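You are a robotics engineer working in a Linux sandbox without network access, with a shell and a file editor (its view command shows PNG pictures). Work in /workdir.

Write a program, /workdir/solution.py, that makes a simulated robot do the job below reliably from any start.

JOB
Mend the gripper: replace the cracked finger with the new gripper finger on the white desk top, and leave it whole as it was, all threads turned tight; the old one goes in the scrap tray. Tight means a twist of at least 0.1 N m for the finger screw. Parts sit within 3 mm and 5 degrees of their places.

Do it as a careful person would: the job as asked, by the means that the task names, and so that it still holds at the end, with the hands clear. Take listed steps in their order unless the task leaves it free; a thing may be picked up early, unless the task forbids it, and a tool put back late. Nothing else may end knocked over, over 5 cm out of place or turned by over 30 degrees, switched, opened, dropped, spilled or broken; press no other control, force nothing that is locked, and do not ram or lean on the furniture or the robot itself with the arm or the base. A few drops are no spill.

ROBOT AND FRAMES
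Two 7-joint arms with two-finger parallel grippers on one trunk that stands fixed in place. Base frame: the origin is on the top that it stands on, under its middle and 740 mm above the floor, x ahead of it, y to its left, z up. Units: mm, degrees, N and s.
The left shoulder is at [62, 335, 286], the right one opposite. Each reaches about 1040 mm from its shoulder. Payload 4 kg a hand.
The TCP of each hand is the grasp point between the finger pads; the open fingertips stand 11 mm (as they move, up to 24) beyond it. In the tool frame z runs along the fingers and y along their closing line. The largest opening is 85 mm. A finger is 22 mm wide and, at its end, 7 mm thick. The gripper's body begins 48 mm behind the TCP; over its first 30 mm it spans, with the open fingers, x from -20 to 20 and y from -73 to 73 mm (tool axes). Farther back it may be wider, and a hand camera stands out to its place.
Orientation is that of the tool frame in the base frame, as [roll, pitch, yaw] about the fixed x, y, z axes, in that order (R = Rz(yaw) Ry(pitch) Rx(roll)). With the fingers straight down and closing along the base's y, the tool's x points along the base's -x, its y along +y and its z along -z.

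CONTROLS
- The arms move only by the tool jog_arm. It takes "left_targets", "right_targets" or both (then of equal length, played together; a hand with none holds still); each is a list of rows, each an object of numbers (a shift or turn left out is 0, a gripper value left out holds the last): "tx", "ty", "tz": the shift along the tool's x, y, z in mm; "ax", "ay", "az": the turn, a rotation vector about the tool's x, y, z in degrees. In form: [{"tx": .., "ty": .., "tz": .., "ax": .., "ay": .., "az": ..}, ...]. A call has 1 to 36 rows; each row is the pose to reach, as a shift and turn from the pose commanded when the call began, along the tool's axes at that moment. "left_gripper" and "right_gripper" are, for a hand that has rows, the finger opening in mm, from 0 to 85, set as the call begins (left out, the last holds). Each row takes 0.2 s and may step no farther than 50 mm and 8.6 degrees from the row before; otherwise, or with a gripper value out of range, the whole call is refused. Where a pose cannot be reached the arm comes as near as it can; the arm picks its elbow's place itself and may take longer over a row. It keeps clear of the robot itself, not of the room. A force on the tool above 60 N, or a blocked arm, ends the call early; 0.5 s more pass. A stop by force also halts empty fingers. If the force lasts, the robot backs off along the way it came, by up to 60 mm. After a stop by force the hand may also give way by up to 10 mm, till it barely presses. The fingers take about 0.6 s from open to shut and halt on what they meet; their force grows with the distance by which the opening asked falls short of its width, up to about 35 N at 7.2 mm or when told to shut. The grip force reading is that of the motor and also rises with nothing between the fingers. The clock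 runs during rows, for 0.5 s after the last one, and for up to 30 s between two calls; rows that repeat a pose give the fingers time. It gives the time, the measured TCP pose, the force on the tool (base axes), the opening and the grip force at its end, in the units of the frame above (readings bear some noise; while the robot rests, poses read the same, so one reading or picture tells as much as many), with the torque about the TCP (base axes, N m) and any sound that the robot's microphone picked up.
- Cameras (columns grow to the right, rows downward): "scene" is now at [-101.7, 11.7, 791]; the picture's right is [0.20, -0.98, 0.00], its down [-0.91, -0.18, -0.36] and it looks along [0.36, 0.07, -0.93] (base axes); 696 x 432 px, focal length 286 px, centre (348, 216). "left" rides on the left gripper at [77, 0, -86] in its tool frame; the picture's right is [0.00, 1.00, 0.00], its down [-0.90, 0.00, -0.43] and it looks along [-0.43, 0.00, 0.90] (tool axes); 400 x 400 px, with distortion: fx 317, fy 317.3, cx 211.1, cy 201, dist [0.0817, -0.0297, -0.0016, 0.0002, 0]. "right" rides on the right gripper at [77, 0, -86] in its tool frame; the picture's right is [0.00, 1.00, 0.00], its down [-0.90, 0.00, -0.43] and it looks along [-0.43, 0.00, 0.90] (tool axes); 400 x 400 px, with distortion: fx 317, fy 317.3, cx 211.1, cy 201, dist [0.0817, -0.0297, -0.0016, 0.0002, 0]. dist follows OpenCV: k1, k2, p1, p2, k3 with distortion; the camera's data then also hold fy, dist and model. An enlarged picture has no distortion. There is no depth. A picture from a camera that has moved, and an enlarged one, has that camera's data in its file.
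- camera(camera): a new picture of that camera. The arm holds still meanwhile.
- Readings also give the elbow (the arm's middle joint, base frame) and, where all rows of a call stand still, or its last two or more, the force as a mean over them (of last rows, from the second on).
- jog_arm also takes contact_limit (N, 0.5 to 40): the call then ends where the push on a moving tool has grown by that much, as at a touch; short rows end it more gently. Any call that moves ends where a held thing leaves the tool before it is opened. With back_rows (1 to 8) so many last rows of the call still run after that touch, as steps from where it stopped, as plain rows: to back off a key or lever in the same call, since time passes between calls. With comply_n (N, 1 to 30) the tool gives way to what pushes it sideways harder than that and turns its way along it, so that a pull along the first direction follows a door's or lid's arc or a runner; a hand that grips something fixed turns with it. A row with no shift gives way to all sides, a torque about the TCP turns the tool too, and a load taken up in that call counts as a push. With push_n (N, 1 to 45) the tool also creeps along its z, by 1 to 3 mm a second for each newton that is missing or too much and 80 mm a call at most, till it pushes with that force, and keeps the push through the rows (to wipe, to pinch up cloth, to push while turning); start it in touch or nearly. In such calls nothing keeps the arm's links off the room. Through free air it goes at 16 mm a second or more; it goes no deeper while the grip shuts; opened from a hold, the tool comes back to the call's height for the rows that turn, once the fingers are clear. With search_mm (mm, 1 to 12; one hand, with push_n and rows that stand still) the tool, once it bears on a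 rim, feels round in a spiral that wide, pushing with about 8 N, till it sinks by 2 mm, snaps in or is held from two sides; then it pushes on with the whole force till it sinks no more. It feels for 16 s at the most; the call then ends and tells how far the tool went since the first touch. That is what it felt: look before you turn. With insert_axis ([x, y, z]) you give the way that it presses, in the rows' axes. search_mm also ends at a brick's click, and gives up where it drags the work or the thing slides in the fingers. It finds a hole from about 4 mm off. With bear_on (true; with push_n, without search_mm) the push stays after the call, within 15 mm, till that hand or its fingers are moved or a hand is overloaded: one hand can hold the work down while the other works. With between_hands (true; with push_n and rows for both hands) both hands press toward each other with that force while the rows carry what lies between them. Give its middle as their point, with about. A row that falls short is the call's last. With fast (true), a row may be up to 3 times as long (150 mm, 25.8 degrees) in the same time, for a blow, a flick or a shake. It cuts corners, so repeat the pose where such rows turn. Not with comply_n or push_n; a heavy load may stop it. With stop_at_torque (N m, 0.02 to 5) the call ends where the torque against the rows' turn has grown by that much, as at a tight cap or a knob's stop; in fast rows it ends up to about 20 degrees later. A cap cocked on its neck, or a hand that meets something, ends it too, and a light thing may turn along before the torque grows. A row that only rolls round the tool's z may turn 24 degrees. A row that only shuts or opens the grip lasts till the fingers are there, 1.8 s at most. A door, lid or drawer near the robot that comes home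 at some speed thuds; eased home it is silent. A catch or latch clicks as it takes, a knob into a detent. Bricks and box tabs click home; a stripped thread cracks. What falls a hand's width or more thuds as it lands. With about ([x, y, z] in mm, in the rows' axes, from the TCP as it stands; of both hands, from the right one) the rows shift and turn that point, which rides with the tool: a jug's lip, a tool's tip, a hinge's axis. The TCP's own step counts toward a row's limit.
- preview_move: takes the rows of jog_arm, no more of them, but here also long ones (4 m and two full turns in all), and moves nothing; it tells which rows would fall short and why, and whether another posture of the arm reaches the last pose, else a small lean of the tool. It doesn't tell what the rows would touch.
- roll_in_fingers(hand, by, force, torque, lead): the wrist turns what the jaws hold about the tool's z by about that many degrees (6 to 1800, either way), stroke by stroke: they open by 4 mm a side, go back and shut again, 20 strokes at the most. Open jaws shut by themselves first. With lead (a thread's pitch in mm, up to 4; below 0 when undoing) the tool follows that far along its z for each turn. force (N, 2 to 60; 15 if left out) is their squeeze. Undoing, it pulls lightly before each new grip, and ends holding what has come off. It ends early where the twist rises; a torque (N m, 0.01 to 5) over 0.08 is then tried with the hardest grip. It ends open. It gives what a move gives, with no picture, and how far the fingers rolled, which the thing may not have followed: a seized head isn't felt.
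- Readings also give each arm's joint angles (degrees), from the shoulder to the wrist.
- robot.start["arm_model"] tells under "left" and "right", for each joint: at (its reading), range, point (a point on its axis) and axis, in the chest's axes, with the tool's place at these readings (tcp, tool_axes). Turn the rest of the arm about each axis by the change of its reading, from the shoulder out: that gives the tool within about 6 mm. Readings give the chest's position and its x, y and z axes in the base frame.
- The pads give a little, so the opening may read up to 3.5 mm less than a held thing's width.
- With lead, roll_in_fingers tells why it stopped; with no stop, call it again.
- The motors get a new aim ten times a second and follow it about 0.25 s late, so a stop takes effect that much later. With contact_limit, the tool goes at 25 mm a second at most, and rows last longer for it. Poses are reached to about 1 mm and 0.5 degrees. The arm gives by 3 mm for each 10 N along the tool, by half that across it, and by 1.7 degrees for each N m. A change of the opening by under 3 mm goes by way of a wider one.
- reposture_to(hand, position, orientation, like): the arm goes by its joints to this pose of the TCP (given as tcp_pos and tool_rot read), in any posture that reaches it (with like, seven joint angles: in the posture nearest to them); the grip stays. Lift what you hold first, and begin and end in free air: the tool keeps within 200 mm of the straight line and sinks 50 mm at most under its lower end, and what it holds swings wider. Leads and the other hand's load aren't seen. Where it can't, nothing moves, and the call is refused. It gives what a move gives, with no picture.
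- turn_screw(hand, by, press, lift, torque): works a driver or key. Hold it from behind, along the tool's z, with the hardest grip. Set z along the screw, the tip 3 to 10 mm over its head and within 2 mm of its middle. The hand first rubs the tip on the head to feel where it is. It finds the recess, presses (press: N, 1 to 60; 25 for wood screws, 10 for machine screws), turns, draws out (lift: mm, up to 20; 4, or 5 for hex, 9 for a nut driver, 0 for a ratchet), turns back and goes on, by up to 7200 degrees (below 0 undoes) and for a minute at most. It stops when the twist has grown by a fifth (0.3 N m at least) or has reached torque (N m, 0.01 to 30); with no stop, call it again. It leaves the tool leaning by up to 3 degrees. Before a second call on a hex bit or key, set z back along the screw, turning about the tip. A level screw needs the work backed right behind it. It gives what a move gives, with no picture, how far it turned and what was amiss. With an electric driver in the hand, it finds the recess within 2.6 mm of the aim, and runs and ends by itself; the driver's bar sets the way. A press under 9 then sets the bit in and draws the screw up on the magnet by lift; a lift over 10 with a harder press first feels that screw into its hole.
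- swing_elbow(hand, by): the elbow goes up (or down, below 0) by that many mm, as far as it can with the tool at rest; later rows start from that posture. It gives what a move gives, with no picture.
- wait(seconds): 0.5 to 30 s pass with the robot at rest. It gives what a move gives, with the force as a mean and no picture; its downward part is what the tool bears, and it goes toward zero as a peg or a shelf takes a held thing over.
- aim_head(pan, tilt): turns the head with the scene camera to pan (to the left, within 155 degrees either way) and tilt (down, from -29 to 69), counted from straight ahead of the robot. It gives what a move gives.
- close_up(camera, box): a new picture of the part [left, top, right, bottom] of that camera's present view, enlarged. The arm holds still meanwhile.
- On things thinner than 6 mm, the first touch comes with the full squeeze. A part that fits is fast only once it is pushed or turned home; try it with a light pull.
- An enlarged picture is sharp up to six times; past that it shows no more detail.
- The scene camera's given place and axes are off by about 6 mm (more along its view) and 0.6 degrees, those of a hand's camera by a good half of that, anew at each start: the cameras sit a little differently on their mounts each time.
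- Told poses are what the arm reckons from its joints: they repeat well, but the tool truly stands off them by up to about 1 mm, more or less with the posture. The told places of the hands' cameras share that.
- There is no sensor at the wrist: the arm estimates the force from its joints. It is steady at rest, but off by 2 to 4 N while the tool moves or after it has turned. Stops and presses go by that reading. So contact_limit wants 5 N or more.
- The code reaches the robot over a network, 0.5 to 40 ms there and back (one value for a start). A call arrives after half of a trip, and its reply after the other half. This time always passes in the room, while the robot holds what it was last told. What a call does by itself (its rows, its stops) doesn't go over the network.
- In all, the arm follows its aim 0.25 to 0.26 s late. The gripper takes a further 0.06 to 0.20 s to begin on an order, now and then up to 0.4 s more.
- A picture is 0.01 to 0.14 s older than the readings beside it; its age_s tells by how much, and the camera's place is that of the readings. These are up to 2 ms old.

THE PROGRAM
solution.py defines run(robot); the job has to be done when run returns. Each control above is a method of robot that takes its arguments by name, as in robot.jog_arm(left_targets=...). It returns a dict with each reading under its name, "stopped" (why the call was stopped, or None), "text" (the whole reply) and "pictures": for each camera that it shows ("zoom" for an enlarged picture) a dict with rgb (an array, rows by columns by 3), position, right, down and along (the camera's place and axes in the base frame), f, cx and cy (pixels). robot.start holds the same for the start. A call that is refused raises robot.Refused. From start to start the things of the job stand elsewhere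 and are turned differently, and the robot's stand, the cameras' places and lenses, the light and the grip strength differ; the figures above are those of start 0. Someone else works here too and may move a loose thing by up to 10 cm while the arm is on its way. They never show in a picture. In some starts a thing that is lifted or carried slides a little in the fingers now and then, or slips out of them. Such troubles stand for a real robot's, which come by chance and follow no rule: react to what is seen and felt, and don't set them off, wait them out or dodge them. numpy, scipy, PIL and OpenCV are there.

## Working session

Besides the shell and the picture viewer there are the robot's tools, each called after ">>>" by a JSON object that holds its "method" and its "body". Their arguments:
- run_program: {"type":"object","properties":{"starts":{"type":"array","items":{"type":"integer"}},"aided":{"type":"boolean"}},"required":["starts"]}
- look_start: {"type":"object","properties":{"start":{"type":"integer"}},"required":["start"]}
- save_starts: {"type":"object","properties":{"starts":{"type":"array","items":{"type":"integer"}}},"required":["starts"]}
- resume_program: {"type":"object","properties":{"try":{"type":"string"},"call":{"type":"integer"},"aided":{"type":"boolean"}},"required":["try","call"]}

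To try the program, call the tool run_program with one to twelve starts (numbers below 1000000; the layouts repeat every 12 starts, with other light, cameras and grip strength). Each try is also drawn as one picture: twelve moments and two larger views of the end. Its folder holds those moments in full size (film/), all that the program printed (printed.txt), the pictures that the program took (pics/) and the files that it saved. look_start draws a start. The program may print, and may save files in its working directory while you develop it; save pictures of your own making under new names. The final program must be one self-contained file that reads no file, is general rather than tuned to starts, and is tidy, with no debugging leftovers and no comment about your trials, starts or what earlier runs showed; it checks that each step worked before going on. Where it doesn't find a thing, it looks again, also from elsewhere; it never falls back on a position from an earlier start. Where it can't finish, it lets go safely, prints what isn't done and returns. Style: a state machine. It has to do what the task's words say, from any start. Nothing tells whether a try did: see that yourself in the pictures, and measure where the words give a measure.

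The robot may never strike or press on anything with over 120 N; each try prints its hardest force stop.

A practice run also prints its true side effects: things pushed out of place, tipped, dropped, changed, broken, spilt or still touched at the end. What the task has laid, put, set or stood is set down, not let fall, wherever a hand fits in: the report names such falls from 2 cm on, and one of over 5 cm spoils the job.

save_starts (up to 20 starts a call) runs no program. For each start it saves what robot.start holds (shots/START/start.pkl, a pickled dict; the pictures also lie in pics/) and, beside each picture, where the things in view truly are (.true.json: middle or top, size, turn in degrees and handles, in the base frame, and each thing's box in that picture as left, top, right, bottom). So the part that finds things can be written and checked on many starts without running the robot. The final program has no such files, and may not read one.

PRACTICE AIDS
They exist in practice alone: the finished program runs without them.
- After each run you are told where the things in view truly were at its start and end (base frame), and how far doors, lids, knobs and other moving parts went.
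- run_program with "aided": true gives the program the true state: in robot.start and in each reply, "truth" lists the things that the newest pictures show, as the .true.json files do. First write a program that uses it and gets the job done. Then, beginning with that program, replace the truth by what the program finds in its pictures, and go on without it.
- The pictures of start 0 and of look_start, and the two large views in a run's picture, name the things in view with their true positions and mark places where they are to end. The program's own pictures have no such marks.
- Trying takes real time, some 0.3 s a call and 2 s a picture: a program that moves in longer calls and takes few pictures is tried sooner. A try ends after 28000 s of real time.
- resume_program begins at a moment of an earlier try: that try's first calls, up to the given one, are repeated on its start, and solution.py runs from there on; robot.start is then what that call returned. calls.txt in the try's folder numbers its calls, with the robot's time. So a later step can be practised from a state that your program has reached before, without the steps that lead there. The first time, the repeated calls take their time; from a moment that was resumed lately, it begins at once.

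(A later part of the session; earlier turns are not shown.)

>>> {"method": "run_program", "body": {"starts": [87,89,93,95,96,97,98,99,100,101,102,103], "aided": true}}

```text
start 87: the program ran to its end; ended at 1249 s after 636 calls; force stops 0; side effects: none; picture: runs/058_start87/film.png
truly, at the start (base frame, mm): gripper finger middle [309.0, -158.0, 35.0], turned -145.0 degrees; gripper finger middle [190.0, -171.0, 109.0], turned 90.0 degrees; cracked finger middle [190.0, -269.0, 109.0], turned -90.0 degrees; scrap tray top [211.0, 25.0, 4.0], turned 62.0 degrees; leaflet middle [512.0, -175.0, 133.0], turned -81.0 degrees; safety goggles middle [530.0, -660.0, 37.0], turned -105.0 degrees; scrap tray middle [211.0, 25.0, 14.0], turned 62.0 degrees
truly, at the end (base frame, mm): gripper finger middle [190.0, -269.0, 109.0], turned -90.0 degrees; gripper finger middle [190.0, -171.0, 109.0], turned 90.0 degrees; finger screw middle [190.0, -173.0, 77.0], turned -90.0 degrees; finger screw middle [190.0, -151.0, 77.0], turned -90.0 degrees; finger screw middle [190.0, -267.0, 77.0], turned 150.0 degrees; finger screw middle [190.0, -289.0, 77.0], turned -55.0 degrees; cracked finger middle [211.0, 26.0, 39.0], turned -151.0 degrees; scrap tray top [211.0, 25.0, 4.0], turned 62.0 degrees; cross screwdriver middle [329.0, -301.0, 8.0], turned 56.0 degrees; leaflet middle [512.0, -175.0, 133.0], turned -81.0 degrees
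r left DRIVER_GRASPS[74] op 32.0 at [ 388.9 -111.9   35.4] yaw -124.6 tilt 10 stopover [ 363.6 -276.4   17.7] yaw -135.0 tilt 3
== stop_over call 91 t 192 cpu 22
== pick_driver call 98 t 204 cpu 23
GOT screwdriver left DRIVER_GRASPS[10] op 27.7 at [ 363.5 -275.7   17.7] yaw -136.3 tilt 3 stopover False
== pass_driver call 108 t 218 cpu 25
== undo_screws call 118 t 247 cpu 25
TIP [  1.31  -2.85 156.  ] collar 0.89 op 36.3 azimuth -50 ok False pads [ 0.7 -0.   0. ]
== regrip_driver call 126 t 261 cpu 26
== pass_driver call 135 t 283 cpu 27
== undo_screws call 146 t 312 cpu 28
TIP [  0.63  -1.66 155.49] collar 0.74 op 28.7 azimuth -50 ok True pads [ 0.8 -0.   0. ]
TIP [  1.32  -1.12 155.49] collar 0.75 op 29.0 azimuth -50 ok True pads [ 0.5 -0.   0. ]
== take_old_finger call 316 t 670 cpu 30
GOT old finger left UPRIGHT_GRASPS[0] op 22.1 at [ 189.3 -269.7   74. ] yaw -89.6 tilt 0 stopover False
== take_new_finger call 339 t 705 cpu 32
GOT new finger left UPRIGHT_GRASPS[0] op 22.1 at [ 364.3 -155.2    0. ] yaw 140.6 tilt 0 stopover False
== take_screw call 371 t 749 cpu 36
== take_screw call 395 t 781 cpu 38
== tighten_screws call 418 t 811 cpu 40
TIP [  1.94  -0.78 155.39] collar 1.21 op 29.0 azimuth -50 ok True pads [ 0.9 -0.   0. ]
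== check_screws call 566 t 1134 cpu 41
TIP [  1.96  -0.77 155.49] collar 1.62 op 29.0 azimuth -50 ok True pads [ 1.5 -0.   0. ]
== pass_driver_back call 599 t 1170 cpu 42
== lay_driver call 609 t 1192 cpu 42
lay_driver: no clear way for the left arm
== lay_driver call 610 t 1196 cpu 42
lay_driver: no clear way for the left arm
== lay_driver call 611 t 1197 cpu 43
lay_driver: no clear way for the left arm
== lay_driver call 612 t 1199 cpu 43
lay_driver: no clear way for the left arm
== lay_driver call 613 t 1201 cpu 43
lay_driver: no clear way for the left arm
== lay_driver call 614 t 1203 cpu 43
lay_driver: no clear way for the left arm
== lay_driver call 615 t 1206 cpu 43
lay_driver: no clear way for the left arm
== lay_driver call 616 t 1209 cpu 43
lay_driver: no clear way for the left arm
== give_up call 617 t 1210 cpu 44
== lay_driver call 617 t 1210 cpu 44
lay_driver: no clear way for the left arm
== give_up call 618 t 1214 cpu 44
== lay_driver call 618 t 1214 cpu 44
lay_driver: no clear way for the left arm
== give_up call 619 t 1216 cpu 44
== lay_driver call 619 t 1216 cpu 44
lay_driver: no clear way for the left arm
== give_up call 620 t 1218 cpu 44
Not done: check the work; put the screwdriver back.
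end call 632 t 1249.1

start 89: the program ran to its end; ended at 1154 s after 592 calls; force stops 0; side effects: none; picture: runs/058_start89/film.png
truly, at the start (base frame, mm): gripper finger middle [79.0, 186.0, 35.0], turned -1.0 degrees; gripper finger middle [190.0, 29.0, 109.0], turned 90.0 degrees; cracked finger middle [190.0, -69.0, 109.0], turned -90.0 degrees; scrap tray top [242.0, 201.0, 4.0], turned -80.0 degrees; leaflet middle [479.0, -56.0, 133.0], turned -83.0 degrees; scrap tray middle [242.0, 201.0, 14.0], turned -80.0 degrees; tape measure middle [760.0, 440.0, 33.0], turned 115.0 degrees; cross screwdriver middle [239.0, -158.0, 15.0], turned 26.0 degrees
truly, at the end (base frame, mm): gripper finger middle [190.0, -69.0, 109.0], turned -90.0 degrees; gripper finger middle [190.0, 29.0, 109.0], turned 90.0 degrees; finger screw middle [190.0, -67.0, 77.0], turned 137.0 degrees; finger screw middle [190.0, -89.0, 77.0], turned 111.0 degrees; cracked finger middle [245.0, 201.0, 39.0], turned -30.0 degrees; scrap tray top [242.0, 201.0, 4.0], turned -80.0 degrees; leaflet middle [479.0, -56.0, 133.0], turned -83.0 degrees; safety goggles middle [530.0, -460.0, 37.0], turned -105.0 degrees
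== pick_driver call 39 t 85 cpu 10
GOT screwdriver right DRIVER_GRASPS[24] op 28.0 at [ 145.4 -203.8   17.7] yaw 25.5 tilt 3 stopover False
== pass_driver call 50 t 105 cpu 12
== undo_screws call 61 t 128 cpu 12
TIP [ -0.01  -1.   155.7 ] collar 0.35 op 28.8 azimuth -90 ok True pads [ 0.5 -0.   0. ]
== take_old_finger call 212 t 473 cpu 14
GOT old finger right UPRIGHT_GRASPS[1] op 22.0 at [189.4 -69.3  74. ] yaw -90.0 tilt 0 stopover False
take_old_finger: a screw still holds the cracked finger
== undo_screws call 231 t 501 cpu 17
TIP [ -0.64  -0.15 155.5 ] collar -0.19 op 28.8 azimuth -90 ok True pads [ 0. -0.  0.]
== take_old_finger call 294 t 629 cpu 18
GOT old finger right UPRIGHT_GRASPS[1] op 22.0 at [189.3 -69.2  74. ] yaw -90.3 tilt 0 stopover False
== take_new_finger call 317 t 662 cpu 21
GOT new finger right UPRIGHT_GRASPS[5] op 22.0 at [ 78.1 185.8   0. ] yaw 0.6 tilt 0 stopover False
== take_screw call 348 t 705 cpu 24
== take_screw call 369 t 729 cpu 25
== tighten_screws call 392 t 757 cpu 28
TIP [ -0.48   0.11 155.5 ] collar -0.07 op 28.8 azimuth -90 ok True pads [0.1 0.  0. ]
== check_screws call 534 t 1076 cpu 29
TIP [ -1.62   0.19 155.39] collar -0.67 op 28.8 azimuth -90 ok True pads [-0.2  0.   0. ]
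== pass_driver_back call 565 t 1110 cpu 29
== lay_driver call 575 t 1132 cpu 30
The gripper is mended.
end call 592 t 1153.9

start 93: the program ran to its end; ended at 998 s after 522 calls; force stops 0; side effects: none; picture: runs/058_start93/film.png
truly, at the start (base frame, mm): gripper finger middle [98.0, 194.0, 35.0], turned 15.0 degrees; gripper finger middle [190.0, 29.0, 109.0], turned 90.0 degrees; cracked finger middle [190.0, -69.0, 109.0], turned -90.0 degrees; scrap tray top [243.0, 173.0, 4.0], turned -105.0 degrees; leaflet middle [460.0, -114.0, 133.0], turned -98.0 degrees; tape measure middle [760.0, 440.0, 33.0], turned 115.0 degrees; cross screwdriver middle [210.0, -186.0, 15.0], turned -13.0 degrees; scrap tray middle [243.0, 173.0, 14.0], turned -105.0 degrees; safety goggles middle [530.0, -460.0, 37.0], turned -105.0 degrees; leaflet middle [841.0, -20.0, 133.0], turned 90.0 degrees
truly, at the end (base frame, mm): gripper finger middle [190.0, -69.0, 109.0], turned -90.0 degrees; gripper finger middle [190.0, 29.0, 109.0], turned 90.0 degrees; finger screw middle [190.0, -67.0, 77.0], turned -51.0 degrees; finger screw middle [190.0, -89.0, 77.0], turned -171.0 degrees; cracked finger middle [246.0, 171.0, 39.0], turned -31.0 degrees; scrap tray top [243.0, 173.0, 4.0], turned -105.0 degrees; leaflet middle [460.0, -114.0, 133.0], turned -98.0 degrees; safety goggles middle [530.0, -460.0, 37.0], turned -105.0 degrees
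== pick_driver call 40 t 87 cpu 10
GOT screwdriver right DRIVER_GRASPS[40] op 27.3 at [ 109.9 -162.    17.7] yaw -14.1 tilt 3 stopover False
== pass_driver call 51 t 106 cpu 12
== undo_screws call 61 t 127 cpu 13
TIP [ -0.45   1.3  155.8 ] collar -0.65 op 28.8 azimuth -90 ok True pads [-0.7  0.   0. ]
== take_old_finger call 216 t 475 cpu 14
GOT old finger right UPRIGHT_GRASPS[1] op 22.0 at [190.4 -69.7  74. ] yaw -90.0 tilt 0 stopover False
== take_new_finger call 240 t 513 cpu 18
GOT new finger right UPRIGHT_GRASPS[5] op 22.0 at [ 98.  194.3   0. ] yaw 16.4 tilt 0 stopover False
== take_screw call 271 t 557 cpu 21
== take_screw call 294 t 583 cpu 23
== tighten_screws call 317 t 611 cpu 25
TIP [ -1.11  -0.09 155.7 ] collar -1.37 op 29.7 azimuth -90 ok True pads [-1.5 -0.   0. ]
== check_screws call 467 t 930 cpu 27
TIP [ -2.14   0.27 155.39] collar -1.65 op 29.7 azimuth -90 ok True pads [-1.4  0.   0. ]
== pass_driver_back call 498 t 962 cpu 27
== lay_driver call 506 t 978 cpu 28
The gripper is mended.
end call 522 t 998.2

start 95: the program ran to its end; ended at 1076 s after 546 calls; force stops 0; side effects: none; picture: runs/058_start95/film.png
truly, at the start (base frame, mm): gripper finger middle [222.0, -95.0, 35.0], turned -131.0 degrees; gripper finger middle [110.0, -29.0, 109.0], turned -90.0 degrees; cracked finger middle [110.0, 69.0, 109.0], turned 90.0 degrees; scrap tray top [53.0, -170.0, 4.0], turned 95.0 degrees; screw holder middle [244.0, 67.0, 7.0], turned 103.0 degrees; cross screwdriver middle [226.0, 225.0, 15.0], turned 161.0 degrees
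truly, at the end (base frame, mm): gripper finger middle [110.0, 69.0, 109.0], turned 90.0 degrees; gripper finger middle [110.0, -29.0, 109.0], turned -90.0 degrees; finger screw middle [110.0, -27.0, 77.0], turned 90.0 degrees; finger screw middle [110.0, -49.0, 77.0], turned 90.0 degrees; cracked finger middle [50.0, -170.0, 39.0], turned 150.0 degrees; scrap tray top [53.0, -170.0, 4.0], turned 95.0 degrees; cross screwdriver middle [230.0, 223.0, 15.0], turned 161.0 degrees
== pick_driver call 38 t 86 cpu 8
GOT screwdriver left DRIVER_GRASPS[10] op 27.4 at [325.1 188.8  17.7] yaw 160.5 tilt 3 stopover False
== pass_driver call 49 t 111 cpu 9
== undo_screws call 59 t 135 cpu 10
TIP [ -0.51  -0.39 155.9 ] collar 0.55 op 28.9 azimuth 90 ok True pads [ 1. -0.  0.]
undo_screws: the screwdriver has shifted in the jaws
== undo_screws call 166 t 347 cpu 11
TIP [  2.99  -0.3  155.58] collar 2.39 op 28.9 azimuth 90 ok True pads [ 2.1 -0.   0. ]
== take_old_finger call 247 t 519 cpu 12
GOT old finger left UPRIGHT_GRASPS[1] op 21.8 at [108.6  68.1  74. ] yaw 90.3 tilt 0 stopover False
== take_new_finger call 272 t 560 cpu 16
GOT new finger left UPRIGHT_GRASPS[5] op 22.6 at [221.4 -96.3   0. ] yaw -128.4 tilt 0 stopover False
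== take_screw call 292 t 590 cpu 18
== take_screw call 315 t 626 cpu 20
== tighten_screws call 340 t 666 cpu 22
TIP [  3.54  -0.6  155.38] collar 2.76 op 28.9 azimuth 90 ok True pads [ 2.4 -0.   0. ]
== check_screws call 489 t 990 cpu 23
TIP [  3.47  -0.25 155.48] collar 2.66 op 28.9 azimuth 90 ok True pads [ 2.3 -0.   0. ]
== pass_driver_back call 520 t 1028 cpu 23
== lay_driver call 530 t 1050 cpu 24
The gripper is mended.
end call 546 t 1075.8

start 96: the program ran to its end; ended at 1072 s after 525 calls; force stops 0; side effects: none; picture: runs/058_start96/film.png
truly, at the start (base frame, mm): gripper finger middle [174.0, -121.0, 35.0], turned 86.0 degrees; gripper finger middle [110.0, -29.0, 109.0], turned -90.0 degrees; cracked finger middle [110.0, 69.0, 109.0], turned 90.0 degrees; scrap tray top [44.0, -176.0, 4.0], turned 39.0 degrees; screw holder middle [248.0, 50.0, 7.0], turned 54.0 degrees
truly, at the end (base frame, mm): gripper finger middle [110.0, 69.0, 109.0], turned 89.0 degrees; gripper finger middle [110.0, -29.0, 109.0], turned -90.0 degrees; cracked finger middle [43.0, -173.0, 39.0], turned 149.0 degrees; scrap tray top [44.0, -176.0, 4.0], turned 39.0 degrees
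== pick_driver call 37 t 85 cpu 9
GOT screwdriver left DRIVER_GRASPS[30] op 27.2 at [293.7 177.4  17.7] yaw 177.3 tilt 3 stopover False
== pass_driver call 48 t 110 cpu 10
== undo_screws call 58 t 143 cpu 15
TIP [ -2.33  -2.49 156.61] collar -3.07 op 31.1 azimuth 90 ok True pads [-3.4 -0.   0. ]
== take_old_finger call 214 t 501 cpu 17
GOT old finger left UPRIGHT_GRASPS[1] op 22.0 at [110.   69.5  74. ] yaw 89.4 tilt 0 stopover False
== take_new_finger call 239 t 540 cpu 20
GOT new finger left UPRIGHT_GRASPS[1] op 22.0 at [ 174.4 -119.6    0. ] yaw 86.5 tilt 0 stopover False
== take_screw call 259 t 571 cpu 23
== take_screw call 284 t 613 cpu 25
== tighten_screws call 309 t 655 cpu 27
TIP [ -1.09  -0.67 155.61] collar -2.42 op 31.1 azimuth 90 ok True pads [-3. -0.  0.]
== check_screws call 457 t 978 cpu 28
TIP [ -1.01  -0.32 155.63] collar -2.30 op 31.1 azimuth 90 ok True pads [-2.9 -0.   0. ]
== pass_driver_back call 492 t 1019 cpu 29
== lay_driver call 502 t 1046 cpu 34
   REFUSED reposture_to reposture_to was refused: it found no way there; nothing moved
   REFUSED reposture_to reposture_to was refused: it found no way there; nothing moved
   REFUSED reposture_to reposture_to was refused: it found no way there; nothing moved
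   REFUSED reposture_to reposture_to was refused: it found no way there; nothing moved
   REFUSED reposture_to reposture_to was refused: it found no way there; nothing moved
   REFUSED reposture_to reposture_to was refused: it found no way there; nothing moved
The gripper is mended.
end call 519 t 1071.7

start 97: the program ran to its end; ended at 981 s after 514 calls; force stops 0; side effects: none; picture: runs/058_start97/film.png
truly, at the start (base frame, mm): gripper finger middle [44.0, 112.0, 35.0], turned -66.0 degrees; gripper finger middle [190.0, 29.0, 109.0], turned 90.0 degrees; cracked finger middle [190.0, -69.0, 109.0], turned -90.0 degrees; scrap tray top [213.0, 232.0, 4.0], turned -92.0 degrees; leaflet middle [464.0, -40.0, 133.0], turned -83.0 degrees; tape measure middle [760.0, 440.0, 33.0], turned 115.0 degrees
truly, at the end (base frame, mm): gripper finger middle [190.0, -69.0, 109.0], turned -90.0 degrees; gripper finger middle [190.0, 29.0, 109.0], turned 90.0 degrees; finger screw middle [190.0, -67.0, 77.0], turned -176.0 degrees; finger screw middle [190.0, -89.0, 77.0], turned -167.0 degrees; cracked finger middle [210.0, 234.0, 39.0], turned -31.0 degrees; scrap tray top [213.0, 232.0, 4.0], turned -92.0 degrees; leaflet middle [464.0, -40.0, 133.0], turned -83.0 degrees; safety goggles middle [530.0, -460.0, 37.0], turned -105.0 degrees
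== pick_driver call 39 t 90 cpu 11
GOT screwdriver right DRIVER_GRASPS[42] op 26.5 at [ 122.1 -171.3   17.7] yaw -33.8 tilt 3 stopover False
== pass_driver call 50 t 109 cpu 13
== undo_screws call 61 t 130 cpu 14
   REFUSED reposture_to reposture_to was refused: it found no way there; nothing moved
TIP [  2.2   -2.04 155.68] collar -0.04 op 28.8 azimuth -90 ok True pads [-1.1 -0.   0. ]
== take_old_finger call 217 t 472 cpu 15
GOT old finger right UPRIGHT_GRASPS[0] op 22.0 at [189.5 -69.1  74. ] yaw -89.9 tilt 0 stopover False
== take_new_finger call 242 t 514 cpu 18
GOT new finger right UPRIGHT_GRASPS[1] op 22.0 at [ 43.3 113.    0. ] yaw -65.3 tilt 0 stopover False
== take_screw call 263 t 548 cpu 21
== take_screw call 285 t 573 cpu 23
== tighten_screws call 308 t 601 cpu 26
TIP [  1.77  -0.93 155.69] collar -0.35 op 28.8 azimuth -90 ok True pads [-1.3 -0.   0. ]
== check_screws call 456 t 909 cpu 27
TIP [  0.34   0.11 155.61] collar -0.68 op 28.8 azimuth -90 ok True pads [-1.1  0.   0. ]
== pass_driver_back call 489 t 946 cpu 28
== lay_driver call 497 t 961 cpu 28
The gripper is mended.
end call 513 t 981.1

start 98: the program ran to its end; ended at 1069 s after 602 calls; force stops 0; side effects: none; picture: runs/058_start98/film.png
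truly, at the start (base frame, mm): gripper finger middle [116.0, -109.0, 35.0], turned -176.0 degrees; gripper finger middle [190.0, -171.0, 109.0], turned 90.0 degrees; cracked finger middle [190.0, -269.0, 109.0], turned -90.0 degrees; scrap tray top [246.0, 14.0, 4.0], turned -85.0 degrees; leaflet middle [485.0, -238.0, 133.0], turned -83.0 degrees; safety goggles middle [530.0, -660.0, 37.0], turned -105.0 degrees; scrap tray middle [246.0, 14.0, 14.0], turned -85.0 degrees; cross screwdriver middle [189.0, -438.0, 15.0], turned -2.0 degrees
truly, at the end (base frame, mm): gripper finger middle [190.0, -269.0, 109.0], turned -90.0 degrees; gripper finger middle [190.0, -171.0, 109.0], turned 90.0 degrees; finger screw middle [190.0, -173.0, 77.0], turned -90.0 degrees; finger screw middle [190.0, -151.0, 77.0], turned -90.0 degrees; finger screw middle [190.0, -267.0, 82.0], turned -2.0 degrees; finger screw middle [190.0, -289.0, 82.0], turned 10.0 degrees; cracked finger middle [246.0, 14.0, 39.0], turned -150.0 degrees; scrap tray top [246.0, 14.0, 4.0], turned -85.0 degrees; leaflet middle [485.0, -238.0, 133.0], turned -83.0 degrees
24 cpu 17
== take_screw call 284 t 555 cpu 19
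== tighten_screws call 307 t 587 cpu 21
tighten_screws: the screwdriver has slipped out of the fingers
FIT 0.96 [  98.46 -261.26   23.79] [ 0.18 -0.98 -0.12]
== pick_driver call 322 t 611 cpu 23
GOT screwdriver right DRIVER_GRASPS[272] op 5.5 at [  99.1 -255.    17.7] yaw -80.5 tilt 3 stopover [ 320.  -190.1   17.7] yaw -90.0 tilt 3
pick_driver: the screwdriver has slipped out of the fingers
FIT 0.97 [ 101.4  -265.48   22.4 ] [ 0.13 -0.98 -0.11]
== pick_driver call 391 t 692 cpu 41
GOT screwdriver left DRIVER_GRASPS[292] op 5.5 at [ 103.  -261.9   17.7] yaw -83.0 tilt 3 stopover [ 320.  -110.1   17.7] yaw -90.0 tilt 3
pick_driver: the screwdriver has slipped out of the fingers
FIT 0.96 [ 102.52 -267.26   23.15] [ 0.1  -0.99 -0.11]
== pick_driver call 417 t 734 cpu 47
GOT screwdriver left DRIVER_GRASPS[292] op 5.5 at [ 106.5 -263.5   17.7] yaw -86.6 tilt 3 stopover [ 320.  -110.1   17.7] yaw -90.0 tilt 3
pick_driver: the screwdriver has slipped out of the fingers
FIT 0.94 [ 105.82 -268.26   21.94] [ 0.01 -0.99 -0.11]
== pick_driver call 443 t 777 cpu 53
GOT screwdriver right DRIVER_GRASPS[273] op 5.9 at [ 108.1 -263.9   17.7] yaw -90.5 tilt 3 stopover [ 320.  -190.1   17.7] yaw -90.0 tilt 3
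pick_driver: the screwdriver has slipped out of the fingers
FIT 0.94 [ 112.45 -271.05   25.  ] [-0.07 -0.99 -0.12]
== pick_driver call 466 t 820 cpu 59
GOT screwdriver right DRIVER_GRASPS[273] op 5.5 at [ 117.7 -267.4   17.7] yaw -97.0 tilt 3 stopover [ 320.  -190.1   17.7] yaw -90.0 tilt 3
pick_driver: the screwdriver has slipped out of the fingers
FIT 0.91 [ 121.21 -274.98   25.61] [-0.21 -0.97 -0.13]
== pick_driver call 491 t 864 cpu 64
GOT screwdriver right DRIVER_GRASPS[273] op 5.5 at [ 123.2 -271.7   17.7] yaw -103.6 tilt 3 stopover [ 320.  -190.1   17.7] yaw -90.0 tilt 3
pick_driver: the screwdriver has slipped out of the fingers
FIT 0.95 [ 122.93 -277.41   27.55] [-0.21 -0.97 -0.14]
== pick_driver call 516 t 909 cpu 69
GOT screwdriver right DRIVER_GRASPS[257] op 5.9 at [ 122.9 -277.4   27.5] yaw -102.3 tilt 8 stopover [ 363.6 -296.4   17.7] yaw -135.0 tilt 3
pick_driver: the screwdriver has slipped out of the fingers
FIT 0.88 [ 108.03 -276.85   20.41] [-0.13 -0.99 -0.1 ]
== pick_driver call 539 t 950 cpu 72
pick_driver: the screwdriver is nowhere to be seen
== give_up call 600 t 1063 cpu 81
Not done: tighten both screws; check that both screws are tight; check the work; put the screwdriver back.
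end call 602 t 1069.2

start 99: the program ran to its end; ended at 1330 s after 810 calls; force stops 0; side effects: none; picture: runs/058_start99/film.png
truly, at the start (base frame, mm): gripper finger middle [309.0, -158.0, 35.0], turned -145.0 degrees; gripper finger middle [190.0, -171.0, 109.0], turned 90.0 degrees; cracked finger middle [190.0, -269.0, 109.0], turned -90.0 degrees; scrap tray top [211.0, 25.0, 4.0], turned 62.0 degrees; leaflet middle [512.0, -175.0, 133.0], turned -81.0 degrees; safety goggles middle [530.0, -660.0, 37.0], turned -105.0 degrees; leaflet middle [841.0, -220.0, 133.0], turned 90.0 degrees; tape measure middle [760.0, 240.0, 33.0], turned 115.0 degrees
truly, at the end (base frame, mm): gripper finger middle [190.0, -269.0, 109.0], turned -90.0 degrees; gripper finger middle [190.0, -171.0, 109.0], turned 90.0 degrees; finger screw middle [190.0, -151.0, 77.0], turned -90.0 degrees; finger screw middle [190.0, -267.0, 77.0], turned -167.0 degrees; finger screw middle [190.0, -289.0, 77.0], turned -167.0 degrees; cracked finger middle [210.0, 25.0, 39.0], turned 30.0 degrees; scrap tray top [211.0, 25.0, 4.0], turned 62.0 degrees
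== pick_driver call 43 t 81 cpu 8
GOT screwdriver right DRIVER_GRASPS[44] op 28.1 at [  13.3 -405.1   17.7] yaw -23.6 tilt 3 stopover False
== pass_driver call 54 t 101 cpu 10
== undo_screws call 66 t 126 cpu 11
TIP [  0.57  -2.87 154.78] collar 0.54 op 28.8 azimuth 10 ok True pads [ 0.5 -0.   0. ]
== take_old_finger call 236 t 485 cpu 12
take_old_finger: the old finger does not stay where it was seen
== take_old_finger call 292 t 546 cpu 22
take_old_finger: the old finger does not stay where it was seen
== take_old_finger call 346 t 595 cpu 31
take_old_finger: the old finger does not stay where it was seen
== take_old_finger call 400 t 643 cpu 39
take_old_finger: the old finger does not stay where it was seen
== pass_driver_back call 454 t 691 cpu 47
== lay_driver call 465 t 715 cpu 49
== take_old_finger call 476 t 738 cpu 49
GOT old finger left UPRIGHT_GRASPS[4] op 22.0 at [ 189.7 -268.8   74. ] yaw -89.8 tilt 0 stopover False
== take_new_finger call 498 t 772 cpu 52
GOT new finger left UPRIGHT_GRASPS[0] op 22.0 at [ 309.5 -157.5    0. ] yaw -145.4 tilt 0 stopover False
== take_screw call 530 t 819 cpu 54
== take_screw call 556 t 855 cpu 56
== pick_driver call 580 t 888 cpu 58
GOT screwdriver right DRIVER_GRASPS[44] op 28.1 at [  13.1 -402.1   17.7] yaw -25.9 tilt 3 stopover False
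== pass_driver call 591 t 904 cpu 59
== tighten_screws call 603 t 928 cpu 60
TIP [  0.9   -2.21 155.19] collar -0.65 op 28.8 azimuth 10 ok True pads [-1.4 -0.   0. ]
== check_screws call 750 t 1243 cpu 61
TIP [  1.16  -0.72 154.9 ] collar -0.42 op 28.8 azimuth 10 ok True pads [-1.2 -0.   0. ]
== pass_driver_back call 781 t 1280 cpu 61
== lay_driver call 793 t 1306 cpu 62
The gripper is mended.
end call 810 t 1329.7

start 100: the program ran to its end; ended at 1133 s after 604 calls; force stops 0; side effects: none; picture: runs/058_start100/film.png
truly, at the start (base frame, mm): gripper finger middle [113.0, 12.0, 35.0], turned -32.0 degrees; gripper finger middle [190.0, -71.0, 109.0], turned 90.0 degrees; cracked finger middle [190.0, -169.0, 109.0], turned -90.0 degrees; scrap tray top [238.0, 148.0, 4.0], turned -106.0 degrees; safety goggles middle [530.0, -560.0, 37.0], turned -105.0 degrees; leaflet middle [470.0, -38.0, 133.0], turned -80.0 degrees; cross screwdriver middle [261.0, -330.0, 15.0], turned -7.0 degrees; scrap tray middle [238.0, 148.0, 14.0], turned -106.0 degrees; parts bin middle [810.0, -600.0, 63.0], turned 90.0 degrees
truly, at the end (base frame, mm): gripper finger middle [190.0, -169.0, 109.0], turned -90.0 degrees; gripper finger middle [190.0, -71.0, 109.0], turned 90.0 degrees; cracked finger middle [239.0, 149.0, 39.0], turned -60.0 degrees; scrap tray top [238.0, 148.0, 4.0], turned -106.0 degrees
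== pick_driver call 37 t 84 cpu 10
GOT screwdriver left DRIVER_GRASPS[0] op 27.2 at [ 156.9 -317.1   17.7] yaw -7.5 tilt 3 stopover False
== pass_driver call 49 t 106 cpu 12
pass_driver: the screwdriver has slipped out of the fingers
FIT 0.98 [ 237.73 -303.98   14.92] [ 0.73  0.68 -0.  ]
== pick_driver call 63 t 133 cpu 14
GOT screwdriver left DRIVER_GRASPS[0] op 27.2 at [ 232.2 -305.8   17.7] yaw 42.0 tilt 3 stopover False
== pass_driver call 74 t 155 cpu 16
== undo_screws call 84 t 180 cpu 17
TIP [ -3.93   0.05 155.76] collar -2.07 op 29.1 azimuth -10 ok True pads [-1.2  0.   0. ]
undo_screws: the screwdriver does not find the recess
== undo_screws call 149 t 278 cpu 18
TIP [  0.11   0.61 155.5 ] collar -0.57 op 29.1 azimuth -10 ok True pads [-0.9  0.   0. ]
== take_old_finger call 279 t 565 cpu 19
GOT old finger left UPRIGHT_GRASPS[2] op 22.1 at [ 189.  -168.3   74. ] yaw -90.2 tilt 0 stopover False
== take_new_finger call 303 t 597 cpu 21
GOT new finger left UPRIGHT_GRASPS[11] op 22.1 at [111.9  11.7   0. ] yaw -32.1 tilt 0 stopover [308.5   8.5   0. ] yaw 45.0 tilt 0
== stop_over call 313 t 619 cpu 28
== take_new_finger call 321 t 630 cpu 29
GOT new finger left UPRIGHT_GRASPS[0] op 22.1 at [308.7   8.7   0. ] yaw 44.6 tilt 0 stopover False
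== take_screw call 351 t 676 cpu 32
== take_screw call 374 t 705 cpu 33
== tighten_screws call 400 t 742 cpu 35
TIP [  0.26  -0.59 155.5 ] collar -0.62 op 29.1 azimuth -10 ok True pads [-1. -0.  0.]
== check_screws call 547 t 1048 cpu 37
TIP [ -0.07  -0.35 155.6 ] collar -0.44 op 29.1 azimuth -10 ok True pads [-0.6 -0.   0. ]
== pass_driver_back call 578 t 1085 cpu 37
== lay_driver call 587 t 1104 cpu 38
The gripper is mended.
end call 604 t 1132.6

start 101: the program ran to its end; ended at 1009 s after 516 calls; force stops 0; side effects: none; picture: runs/058_start101/film.png
truly, at the start (base frame, mm): gripper finger middle [79.0, 186.0, 35.0], turned -1.0 degrees; gripper finger middle [190.0, 29.0, 109.0], turned 90.0 degrees; cracked finger middle [190.0, -69.0, 109.0], turned -90.0 degrees; scrap tray top [242.0, 201.0, 4.0], turned -80.0 degrees; leaflet middle [479.0, -56.0, 133.0], turned -83.0 degrees; cross screwdriver middle [239.0, -158.0, 15.0], turned 26.0 degrees; scrap tray middle [242.0, 201.0, 14.0], turned -80.0 degrees
truly, at the end (base frame, mm): gripper finger middle [190.0, -69.0, 109.0], turned -90.0 degrees; gripper finger middle [190.0, 29.0, 109.0], turned 90.0 degrees; finger screw middle [190.0, -67.0, 77.0], turned 92.0 degrees; finger screw middle [190.0, -89.0, 77.0], turned 175.0 degrees; cracked finger middle [244.0, 203.0, 39.0], turned -31.0 degrees; scrap tray top [242.0, 201.0, 4.0], turned -80.0 degrees; leaflet middle [479.0, -56.0, 133.0], turned -83.0 degrees; safety goggles middle [530.0, -460.0, 37.0], turned -105.0 degrees
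== pick_driver call 38 t 85 cpu 10
GOT screwdriver right DRIVER_GRASPS[24] op 27.9 at [ 143.3 -204.5   17.7] yaw 26.1 tilt 3 stopover False
== pass_driver call 49 t 105 cpu 12
== undo_screws call 60 t 129 cpu 12
TIP [ -0.26  -0.33 156.4 ] collar 0.23 op 28.9 azimuth -90 ok True pads [ 0.5 -0.   0. ]
== take_old_finger call 213 t 475 cpu 14
GOT old finger right UPRIGHT_GRASPS[1] op 22.0 at [189.  -69.9  74. ] yaw -89.3 tilt 0 stopover False
== take_new_finger call 236 t 512 cpu 18
GOT new finger right UPRIGHT_GRASPS[1] op 22.0 at [ 77.7 185.1   0. ] yaw -1.4 tilt 0 stopover False
== take_screw call 267 t 557 cpu 22
== take_screw call 288 t 582 cpu 24
== tighten_screws call 311 t 611 cpu 26
TIP [ -0.63   0.14 156.6 ] collar 0.15 op 28.9 azimuth -90 ok True pads [0.5 0.  0. ]
== check_screws call 458 t 925 cpu 27
TIP [  1.13  -0.05 156.4 ] collar 1.20 op 28.9 azimuth -90 ok True pads [ 1.2 -0.   0. ]
== pass_driver_back call 489 t 964 cpu 28
== lay_driver call 499 t 986 cpu 29
The gripper is mended.
end call 516 t 1008.5

start 102: the program ran to its end; ended at 659 s after 341 calls; force stops 0; side effects: none; picture: runs/058_start102/film.png
truly, at the start (base frame, mm): gripper finger middle [126.0, 57.0, 35.0], turned -124.0 degrees; gripper finger middle [190.0, -71.0, 109.0], turned 90.0 degrees; cracked finger middle [190.0, -169.0, 109.0], turned -90.0 degrees; scrap tray top [253.0, 94.0, 4.0], turned 113.0 degrees; leaflet middle [499.0, -184.0, 133.0], turned -101.0 degrees; cross screwdriver middle [226.0, -271.0, 15.0], turned -25.0 degrees; leaflet middle [841.0, -120.0, 133.0], turned 90.0 degrees; scrap tray middle [253.0, 94.0, 14.0], turned 113.0 degrees; safety goggles middle [530.0, -560.0, 37.0], turned -105.0 degrees
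truly, at the end (base frame, mm): gripper finger middle [190.0, -163.0, 111.0], turned -90.0 degrees; gripper finger middle [190.0, -71.0, 109.0], turned 90.0 degrees; finger screw middle [190.0, -73.0, 77.0], turned -90.0 degrees; finger screw middle [190.0, -51.0, 77.0], turned -90.0 degrees; finger screw middle [252.0, 95.0, 13.0], turned -114.0 degrees; finger screw middle [271.0, 84.0, 13.0], turned -104.0 degrees; cracked finger middle [254.0, 93.0, 39.0], turned -30.0 degrees; scrap tray top [253.0, 94.0, 4.0], turned 113.0 degrees; leaflet middle [499.0, -184.0, 133.0], turned -101.0 degrees; cross screwdriver middle [224.0, -270.0, 8.0], turned -25.0 degrees
== pick_driver call 37 t 84 cpu 10
GOT screwdriver left DRIVER_GRASPS[0] op 27.1 at [ 132.3 -225.6   17.7] yaw -25.7 tilt 3 stopover False
== pass_driver call 49 t 106 cpu 12
== undo_screws call 59 t 131 cpu 12
TIP [  0.33  -0.95 155.4 ] collar -1.33 op 29.2 azimuth -10 ok True pads [-2.1 -0.   0. ]
== take_old_finger call 214 t 474 cpu 14
GOT old finger left UPRIGHT_GRASPS[0] op 22.1 at [ 190.2 -168.6   74. ] yaw -90.3 tilt 0 stopover False
== take_new_finger call 238 t 510 cpu 17
GOT new finger left UPRIGHT_GRASPS[0] op 22.1 at [126.8  57.7   0. ] yaw -124.2 tilt 0 stopover False
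align_new_finger: the new finger's holes are not to be seen
align_new_finger: the new finger's holes are not to be seen
align_new_finger: the new finger's holes are not to be seen
align_new_finger: the new finger's holes are not to be seen
== pass_driver_back call 288 t 581 cpu 31
== lay_driver call 297 t 600 cpu 31
align_new_finger: the new finger's holes are not to be seen
align_new_finger: the new finger's holes are not to be seen
align_new_finger: the new finger's holes are not to be seen
align_new_finger: the new finger's holes are not to be seen
== give_up call 341 t 659 cpu 43
Not done: align the new finger; put both screws in the new finger; tighten both screws; check that both screws are tight; check the work.
end call 341 t 659.0

start 103: the program ran to its end; ended at 1048 s after 527 calls; force stops 0; side effects: none; picture: runs/058_start103/film.png
truly, at the start (base frame, mm): gripper finger middle [83.0, 78.0, 35.0], turned -1.0 degrees; gripper finger middle [140.0, -21.0, 109.0], turned 90.0 degrees; cracked finger middle [140.0, -119.0, 109.0], turned -90.0 degrees; scrap tray top [208.0, 186.0, 4.0], turned -101.0 degrees; leaflet middle [442.0, -60.0, 133.0], turned -80.0 degrees; safety goggles middle [480.0, -510.0, 37.0], turned -105.0 degrees; scrap tray middle [208.0, 186.0, 14.0], turned -101.0 degrees; leaflet middle [791.0, -70.0, 133.0], turned 90.0 degrees
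truly, at the end (base frame, mm): gripper finger middle [140.0, -119.0, 109.0], turned -90.0 degrees; gripper finger middle [140.0, -21.0, 109.0], turned 90.0 degrees; finger screw middle [140.0, -23.0, 77.0], turned -90.0 degrees; finger screw middle [140.0, -117.0, 77.0], turned -167.0 degrees; finger screw middle [140.0, -139.0, 77.0], turned -159.0 degrees; cracked finger middle [209.0, 187.0, 39.0], turned -29.0 degrees; scrap tray top [208.0, 186.0, 4.0], turned -101.0 degrees
== pick_driver call 37 t 84 cpu 10
GOT screwdriver left DRIVER_GRASPS[2] op 26.5 at [ -13.3 -226.3   17.7] yaw 2.6 tilt 3 stopover False
== pass_driver call 48 t 106 cpu 11
== undo_screws call 58 t 137 cpu 12
TIP [ -0.8    0.38 155.8 ] collar 0.01 op 28.9 azimuth 10 ok True pads [0.4 0.  0. ]
== take_old_finger call 213 t 487 cpu 13
GOT old finger left UPRIGHT_GRASPS[2] op 22.1 at [ 140.4 -118.2   74. ] yaw -90.6 tilt 0 stopover False
== take_new_finger call 236 t 519 cpu 15
GOT new finger left FALLEN_GRASPS[16] op 13.6 at [83.5 78.3  0. ] yaw -1.2 tilt 0 stopover [268.5 -28.5   0. ] yaw -45.0 tilt 0
== stop_over call 246 t 546 cpu 26
== take_new_finger call 255 t 569 cpu 26
GOT new finger left UPRIGHT_GRASPS[0] op 22.1 at [268.6 -29.2   0. ] yaw -46.4 tilt 0 stopover False
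== take_screw call 275 t 597 cpu 28
== take_screw call 299 t 630 cpu 30
== tighten_screws call 324 t 662 cpu 32
TIP [ -1.5    0.14 155.59] collar -0.31 op 28.9 azimuth 10 ok True pads [0.2 0.  0. ]
== check_screws call 471 t 964 cpu 34
TIP [ -2.02   0.12 155.69] collar -0.83 op 28.9 azimuth 10 ok True pads [-0.3  0.   0. ]
== pass_driver_back call 502 t 998 cpu 34
== lay_driver call 511 t 1019 cpu 35
The gripper is mended.
end call 527 t 1048.3
```

```bash
cd /workdir; sed -n '/== take_new_finger/,/== pass_driver_back/p' runs/058_start102/log.txt | cut -c1-190 | head -70
```

```text
== take_new_finger call 238 t 510 cpu 17
  239 repos t 514.2 l [141.5, 79.1, 205.0] [-179.9, 0.1, -123.4] F [0.5, 0.6, 3.7] op 39.6 0.1 q [2, 18, -84, 124, 22, 56, 26] like [-4, 16, -90, 125, 20, 56, 25]  
  240 jog_a t 515.0 l [141.7, 79.1, 205.0] [-179.9, 0.1, -123.3] F [0.3, 0.6, 3.7] op 39.6 0.1 q [2, 18, -84, 124, 22, 56, 26]   
  241 close_up left t None
CAND new finger [(0.98, '[126.7  58.5   0. ] yaw -124.3 tilt 0')]
  242 jog_a t 516.3 l [140.7, 79.8, 145.3] [179.9, 0.1, -124.2] F [0.5, 1.0, 4.4] op 39.6 0.1 q [18, 23, -69, 131, 31, 45, 16]   
  243 close_up left t None
CAND new finger [(0.98, '[126.8  57.7   0. ] yaw -124.2 tilt 0')]
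  244 jog_a t 517.4 l [140.5, 78.8, 107.7] [179.9, 0.0, -124.2] F [-0.3, 0.6, 4.7] op 39.6 0.1 q [27, 27, -59, 134, 40, 38, 8]   
  245 jog_a t 519.7 l [141.0, 78.5, 75.4] [-180.0, 0.0, -124.2] F [0.4, 0.0, 0.0] op 39.6 0.0 q [34, 31, -50, 137, 48, 32, 0]   
  246 jog_a t 520.8 l [140.9, 78.6, 75.3] [-180.0, 0.0, -124.2] F [0.4, 0.2, 0.3] op 22.1 41.3 q [34, 31, -50, 137, 48, 32, 0]   
GOT new finger left UPRIGHT_GRASPS[0] op 22.1 at [126.8  57.7   0. ] yaw -124.2 tilt 0 stopover False
  247 jog_a t 521.8 l [140.9, 78.2, 91.4] [-180.0, 0.0, -124.2] F [-0.1, 0.0, -1.9] op 22.1 40.7 q [31, 29, -54, 135, 44, 35, 5]   
  248 jog_a t 522.9 l [141.0, 78.4, 155.1] [-180.0, 0.0, -124.2] F [0.6, 0.5, -2.7] op 22.1 0.3 q [16, 22, -70, 130, 28, 46, 19]   
== fit_new_finger call 248 t 523 cpu 18
  249 repos t 525.8 l [178.4, -32.0, 253.3] [176.5, 2.4, -103.8] F [0.5, -0.1, -2.5] op 22.1 40.5 q [49, 18, -29, 98, 7, 70, 24] like [49, 17, -28, 98, 7, 70, 25]  
  250 repos t 527.7 l [190.7, -144.5, 228.5] [-179.8, -0.1, -90.5] F [-0.6, -0.5, -3.0] op 22.1 40.7 q [74, 28, -2, 84, 1, 68, 15] like [75, 28, 0, 84, 0, 68, 16]  
  251 jog_a t 528.8 l [190.6, -142.9, 164.8] [-179.9, -0.2, -90.5] F [0.1, 0.8, 1.0] op 22.1 40.7 q [73, 32, -2, 90, 1, 58, 15]   
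  252 jog_a t 530.0 l [190.5, -142.8, 164.8] [-179.9, -0.2, -90.5] F [0.1, 0.7, 1.1] op 22.1 40.6 q [73, 32, -2, 90, 2, 58, 15]  STOP stopped in row 3 (left hand): the force on the tool chan
  253 jog_a t 530.8 l [190.5, -143.0, 164.8] [-179.9, -0.1, -90.5] F [-0.8, 4.1, 5.5] op 22.1 40.8 q [73, 32, -2, 90, 1, 58, 15]   
PRESS short 2.50
  254 jog_a t 531.5 l [190.6, -143.3, 164.9] [180.0, 0.1, -90.5] F [-0.5, 3.0, 3.6] op 22.1 40.8 q [73, 32, -2, 90, 1, 58, 15]   
  255 jog_a t 532.9 l [190.5, -143.0, 164.7] [-179.9, 0.0, -90.5] F [-0.4, 0.6, -0.3] op 39.6 0.1 q [73, 32, -2, 90, 2, 58, 15]   
  256 jog_a t 534.7 l [191.2, -144.5, 277.8] [-180.0, 0.1, -90.0] F [-1.0, -0.1, 0.1] op 39.6 0.0 q [73, 27, -3, 77, 2, 76, 14]   
== align_new_finger call 256 t 535 cpu 19
  257 repos t 537.2 l [190.1, -178.1, 186.2] [-179.9, 0.1, -90.0] F [-1.0, -0.6, -0.2] op 39.6 0.1 q [75, 35, -2, 80, 1, 65, 14] like [76, 35, 0, 81, 0, 64, 15]  
  258 close_up left t None
CIRC [[-7.18, -0.43], [-7.16, -0.41]] [0.24 0.12]
align_new_finger: the new finger's holes are not to be seen
== recover call 258 t 537 cpu 19
== find_lost call 258 t 537 cpu 19
  259 repos t 541.3 l [377.9, 291.3, 430.5] [-179.9, 0.0, -7.0] F [-0.3, 0.1, -3.0] op 39.6 0.2 q [10, 1, 4, 83, 0, 96, 0] like [7, 1, 0, 83, 0, 96, 0]  
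  260 close_up scene t None
  261 close_up scene t None
  262 close_up scene t None
  263 close_up scene t None
  264 close_up scene t None
CAND new finger [(0.97, '[ 200.1 -160.9   74. ] yaw -91.5 tilt 0')]
== align_new_finger call 264 t 541 cpu 22
  265 repos t 549.1 l [200.1, -169.8, 186.5] [-179.9, -0.3, 8.4] F [-0.3, 1.7, -3.0] op 39.6 0.1 q [74, 34, -1, 82, 1, 64, -84] like [74, 34, 0, 82, 0, 64, -83]  
  266 close_up left t None
CIRC [[2.88, 6.45], [3.61, 6.08]] [0.07 0.05]
align_new_finger: the new finger's holes are not to be seen
== recover call 266 t 549 cpu 22
== find_lost call 266 t 549 cpu 22
  267 repos t 554.5 l [377.8, 291.1, 430.0] [179.9, -0.1, -6.9] F [-0.7, 0.2, -2.5] op 39.6 0.1 q [13, 1, 7, 83, 0, 96, 0] like [7, 1, 0, 83, 0, 96, 0]  
  268 close_up scene t None
  269 close_up scene t None
  270 close_up scene t None
  271 close_up scene t None
  272 close_up scene t None
CAND new finger [(0.97, '[ 200.2 -160.9   74. ] yaw -91.4 tilt 0')]
== align_new_finger call 272 t 554 cpu 25
  273 repos t 562.2 l [200.2, -169.8, 185.9] [-179.9, -0.1, 8.6] F [0.2, 0.7, -2.4] op 39.6 0.1 q [74, 34, 0, 82, 0, 64, -83] like [74, 34, 0, 82, 0, 64, -83]  
  274 close_up left t None
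CIRC [[-0.03, -7.65], [-0.03, -7.65]] [0.22 0.1 ]
align_new_finger: the new finger's holes are not to be seen
== recover call 274 t 562 cpu 25
== find_lost call 274 t 562 cpu 25
  275 repos t 567.6 l [377.7, 291.0, 430.7] [180.0, 0.2, -6.8] F [-1.0, -0.7, -3.4] op 39.6 0.0 q [15, 1, 8, 83, 0, 96, 0] like [7, 1, 0, 83, 0, 96, 0]  
  276 close_up scene t None
  277 close_up scene t None
  278 close_up scene t None
  279 close_up scene t None
  280 close_up scene t None
CAND new finger [(0.97, '[ 200.2 -160.9   74. ] yaw -91.5 tilt 0')]
== align_new_finger call 280 t 568 cpu 28
  281 repos t 575.4 l [199.7, -170.1, 186.0] [180.0, -0.2, 8.6] F [0.3, 0.4, -2.2] op 39.6 0.1 q [74, 34, 0, 82, 0, 64, -83] like [74, 34, 0, 82, 0, 64, -83]  
  282 close_up left t None
CIRC [[4.8, 6.5], [6.78, 6.08]] [0.07 0.05]
```

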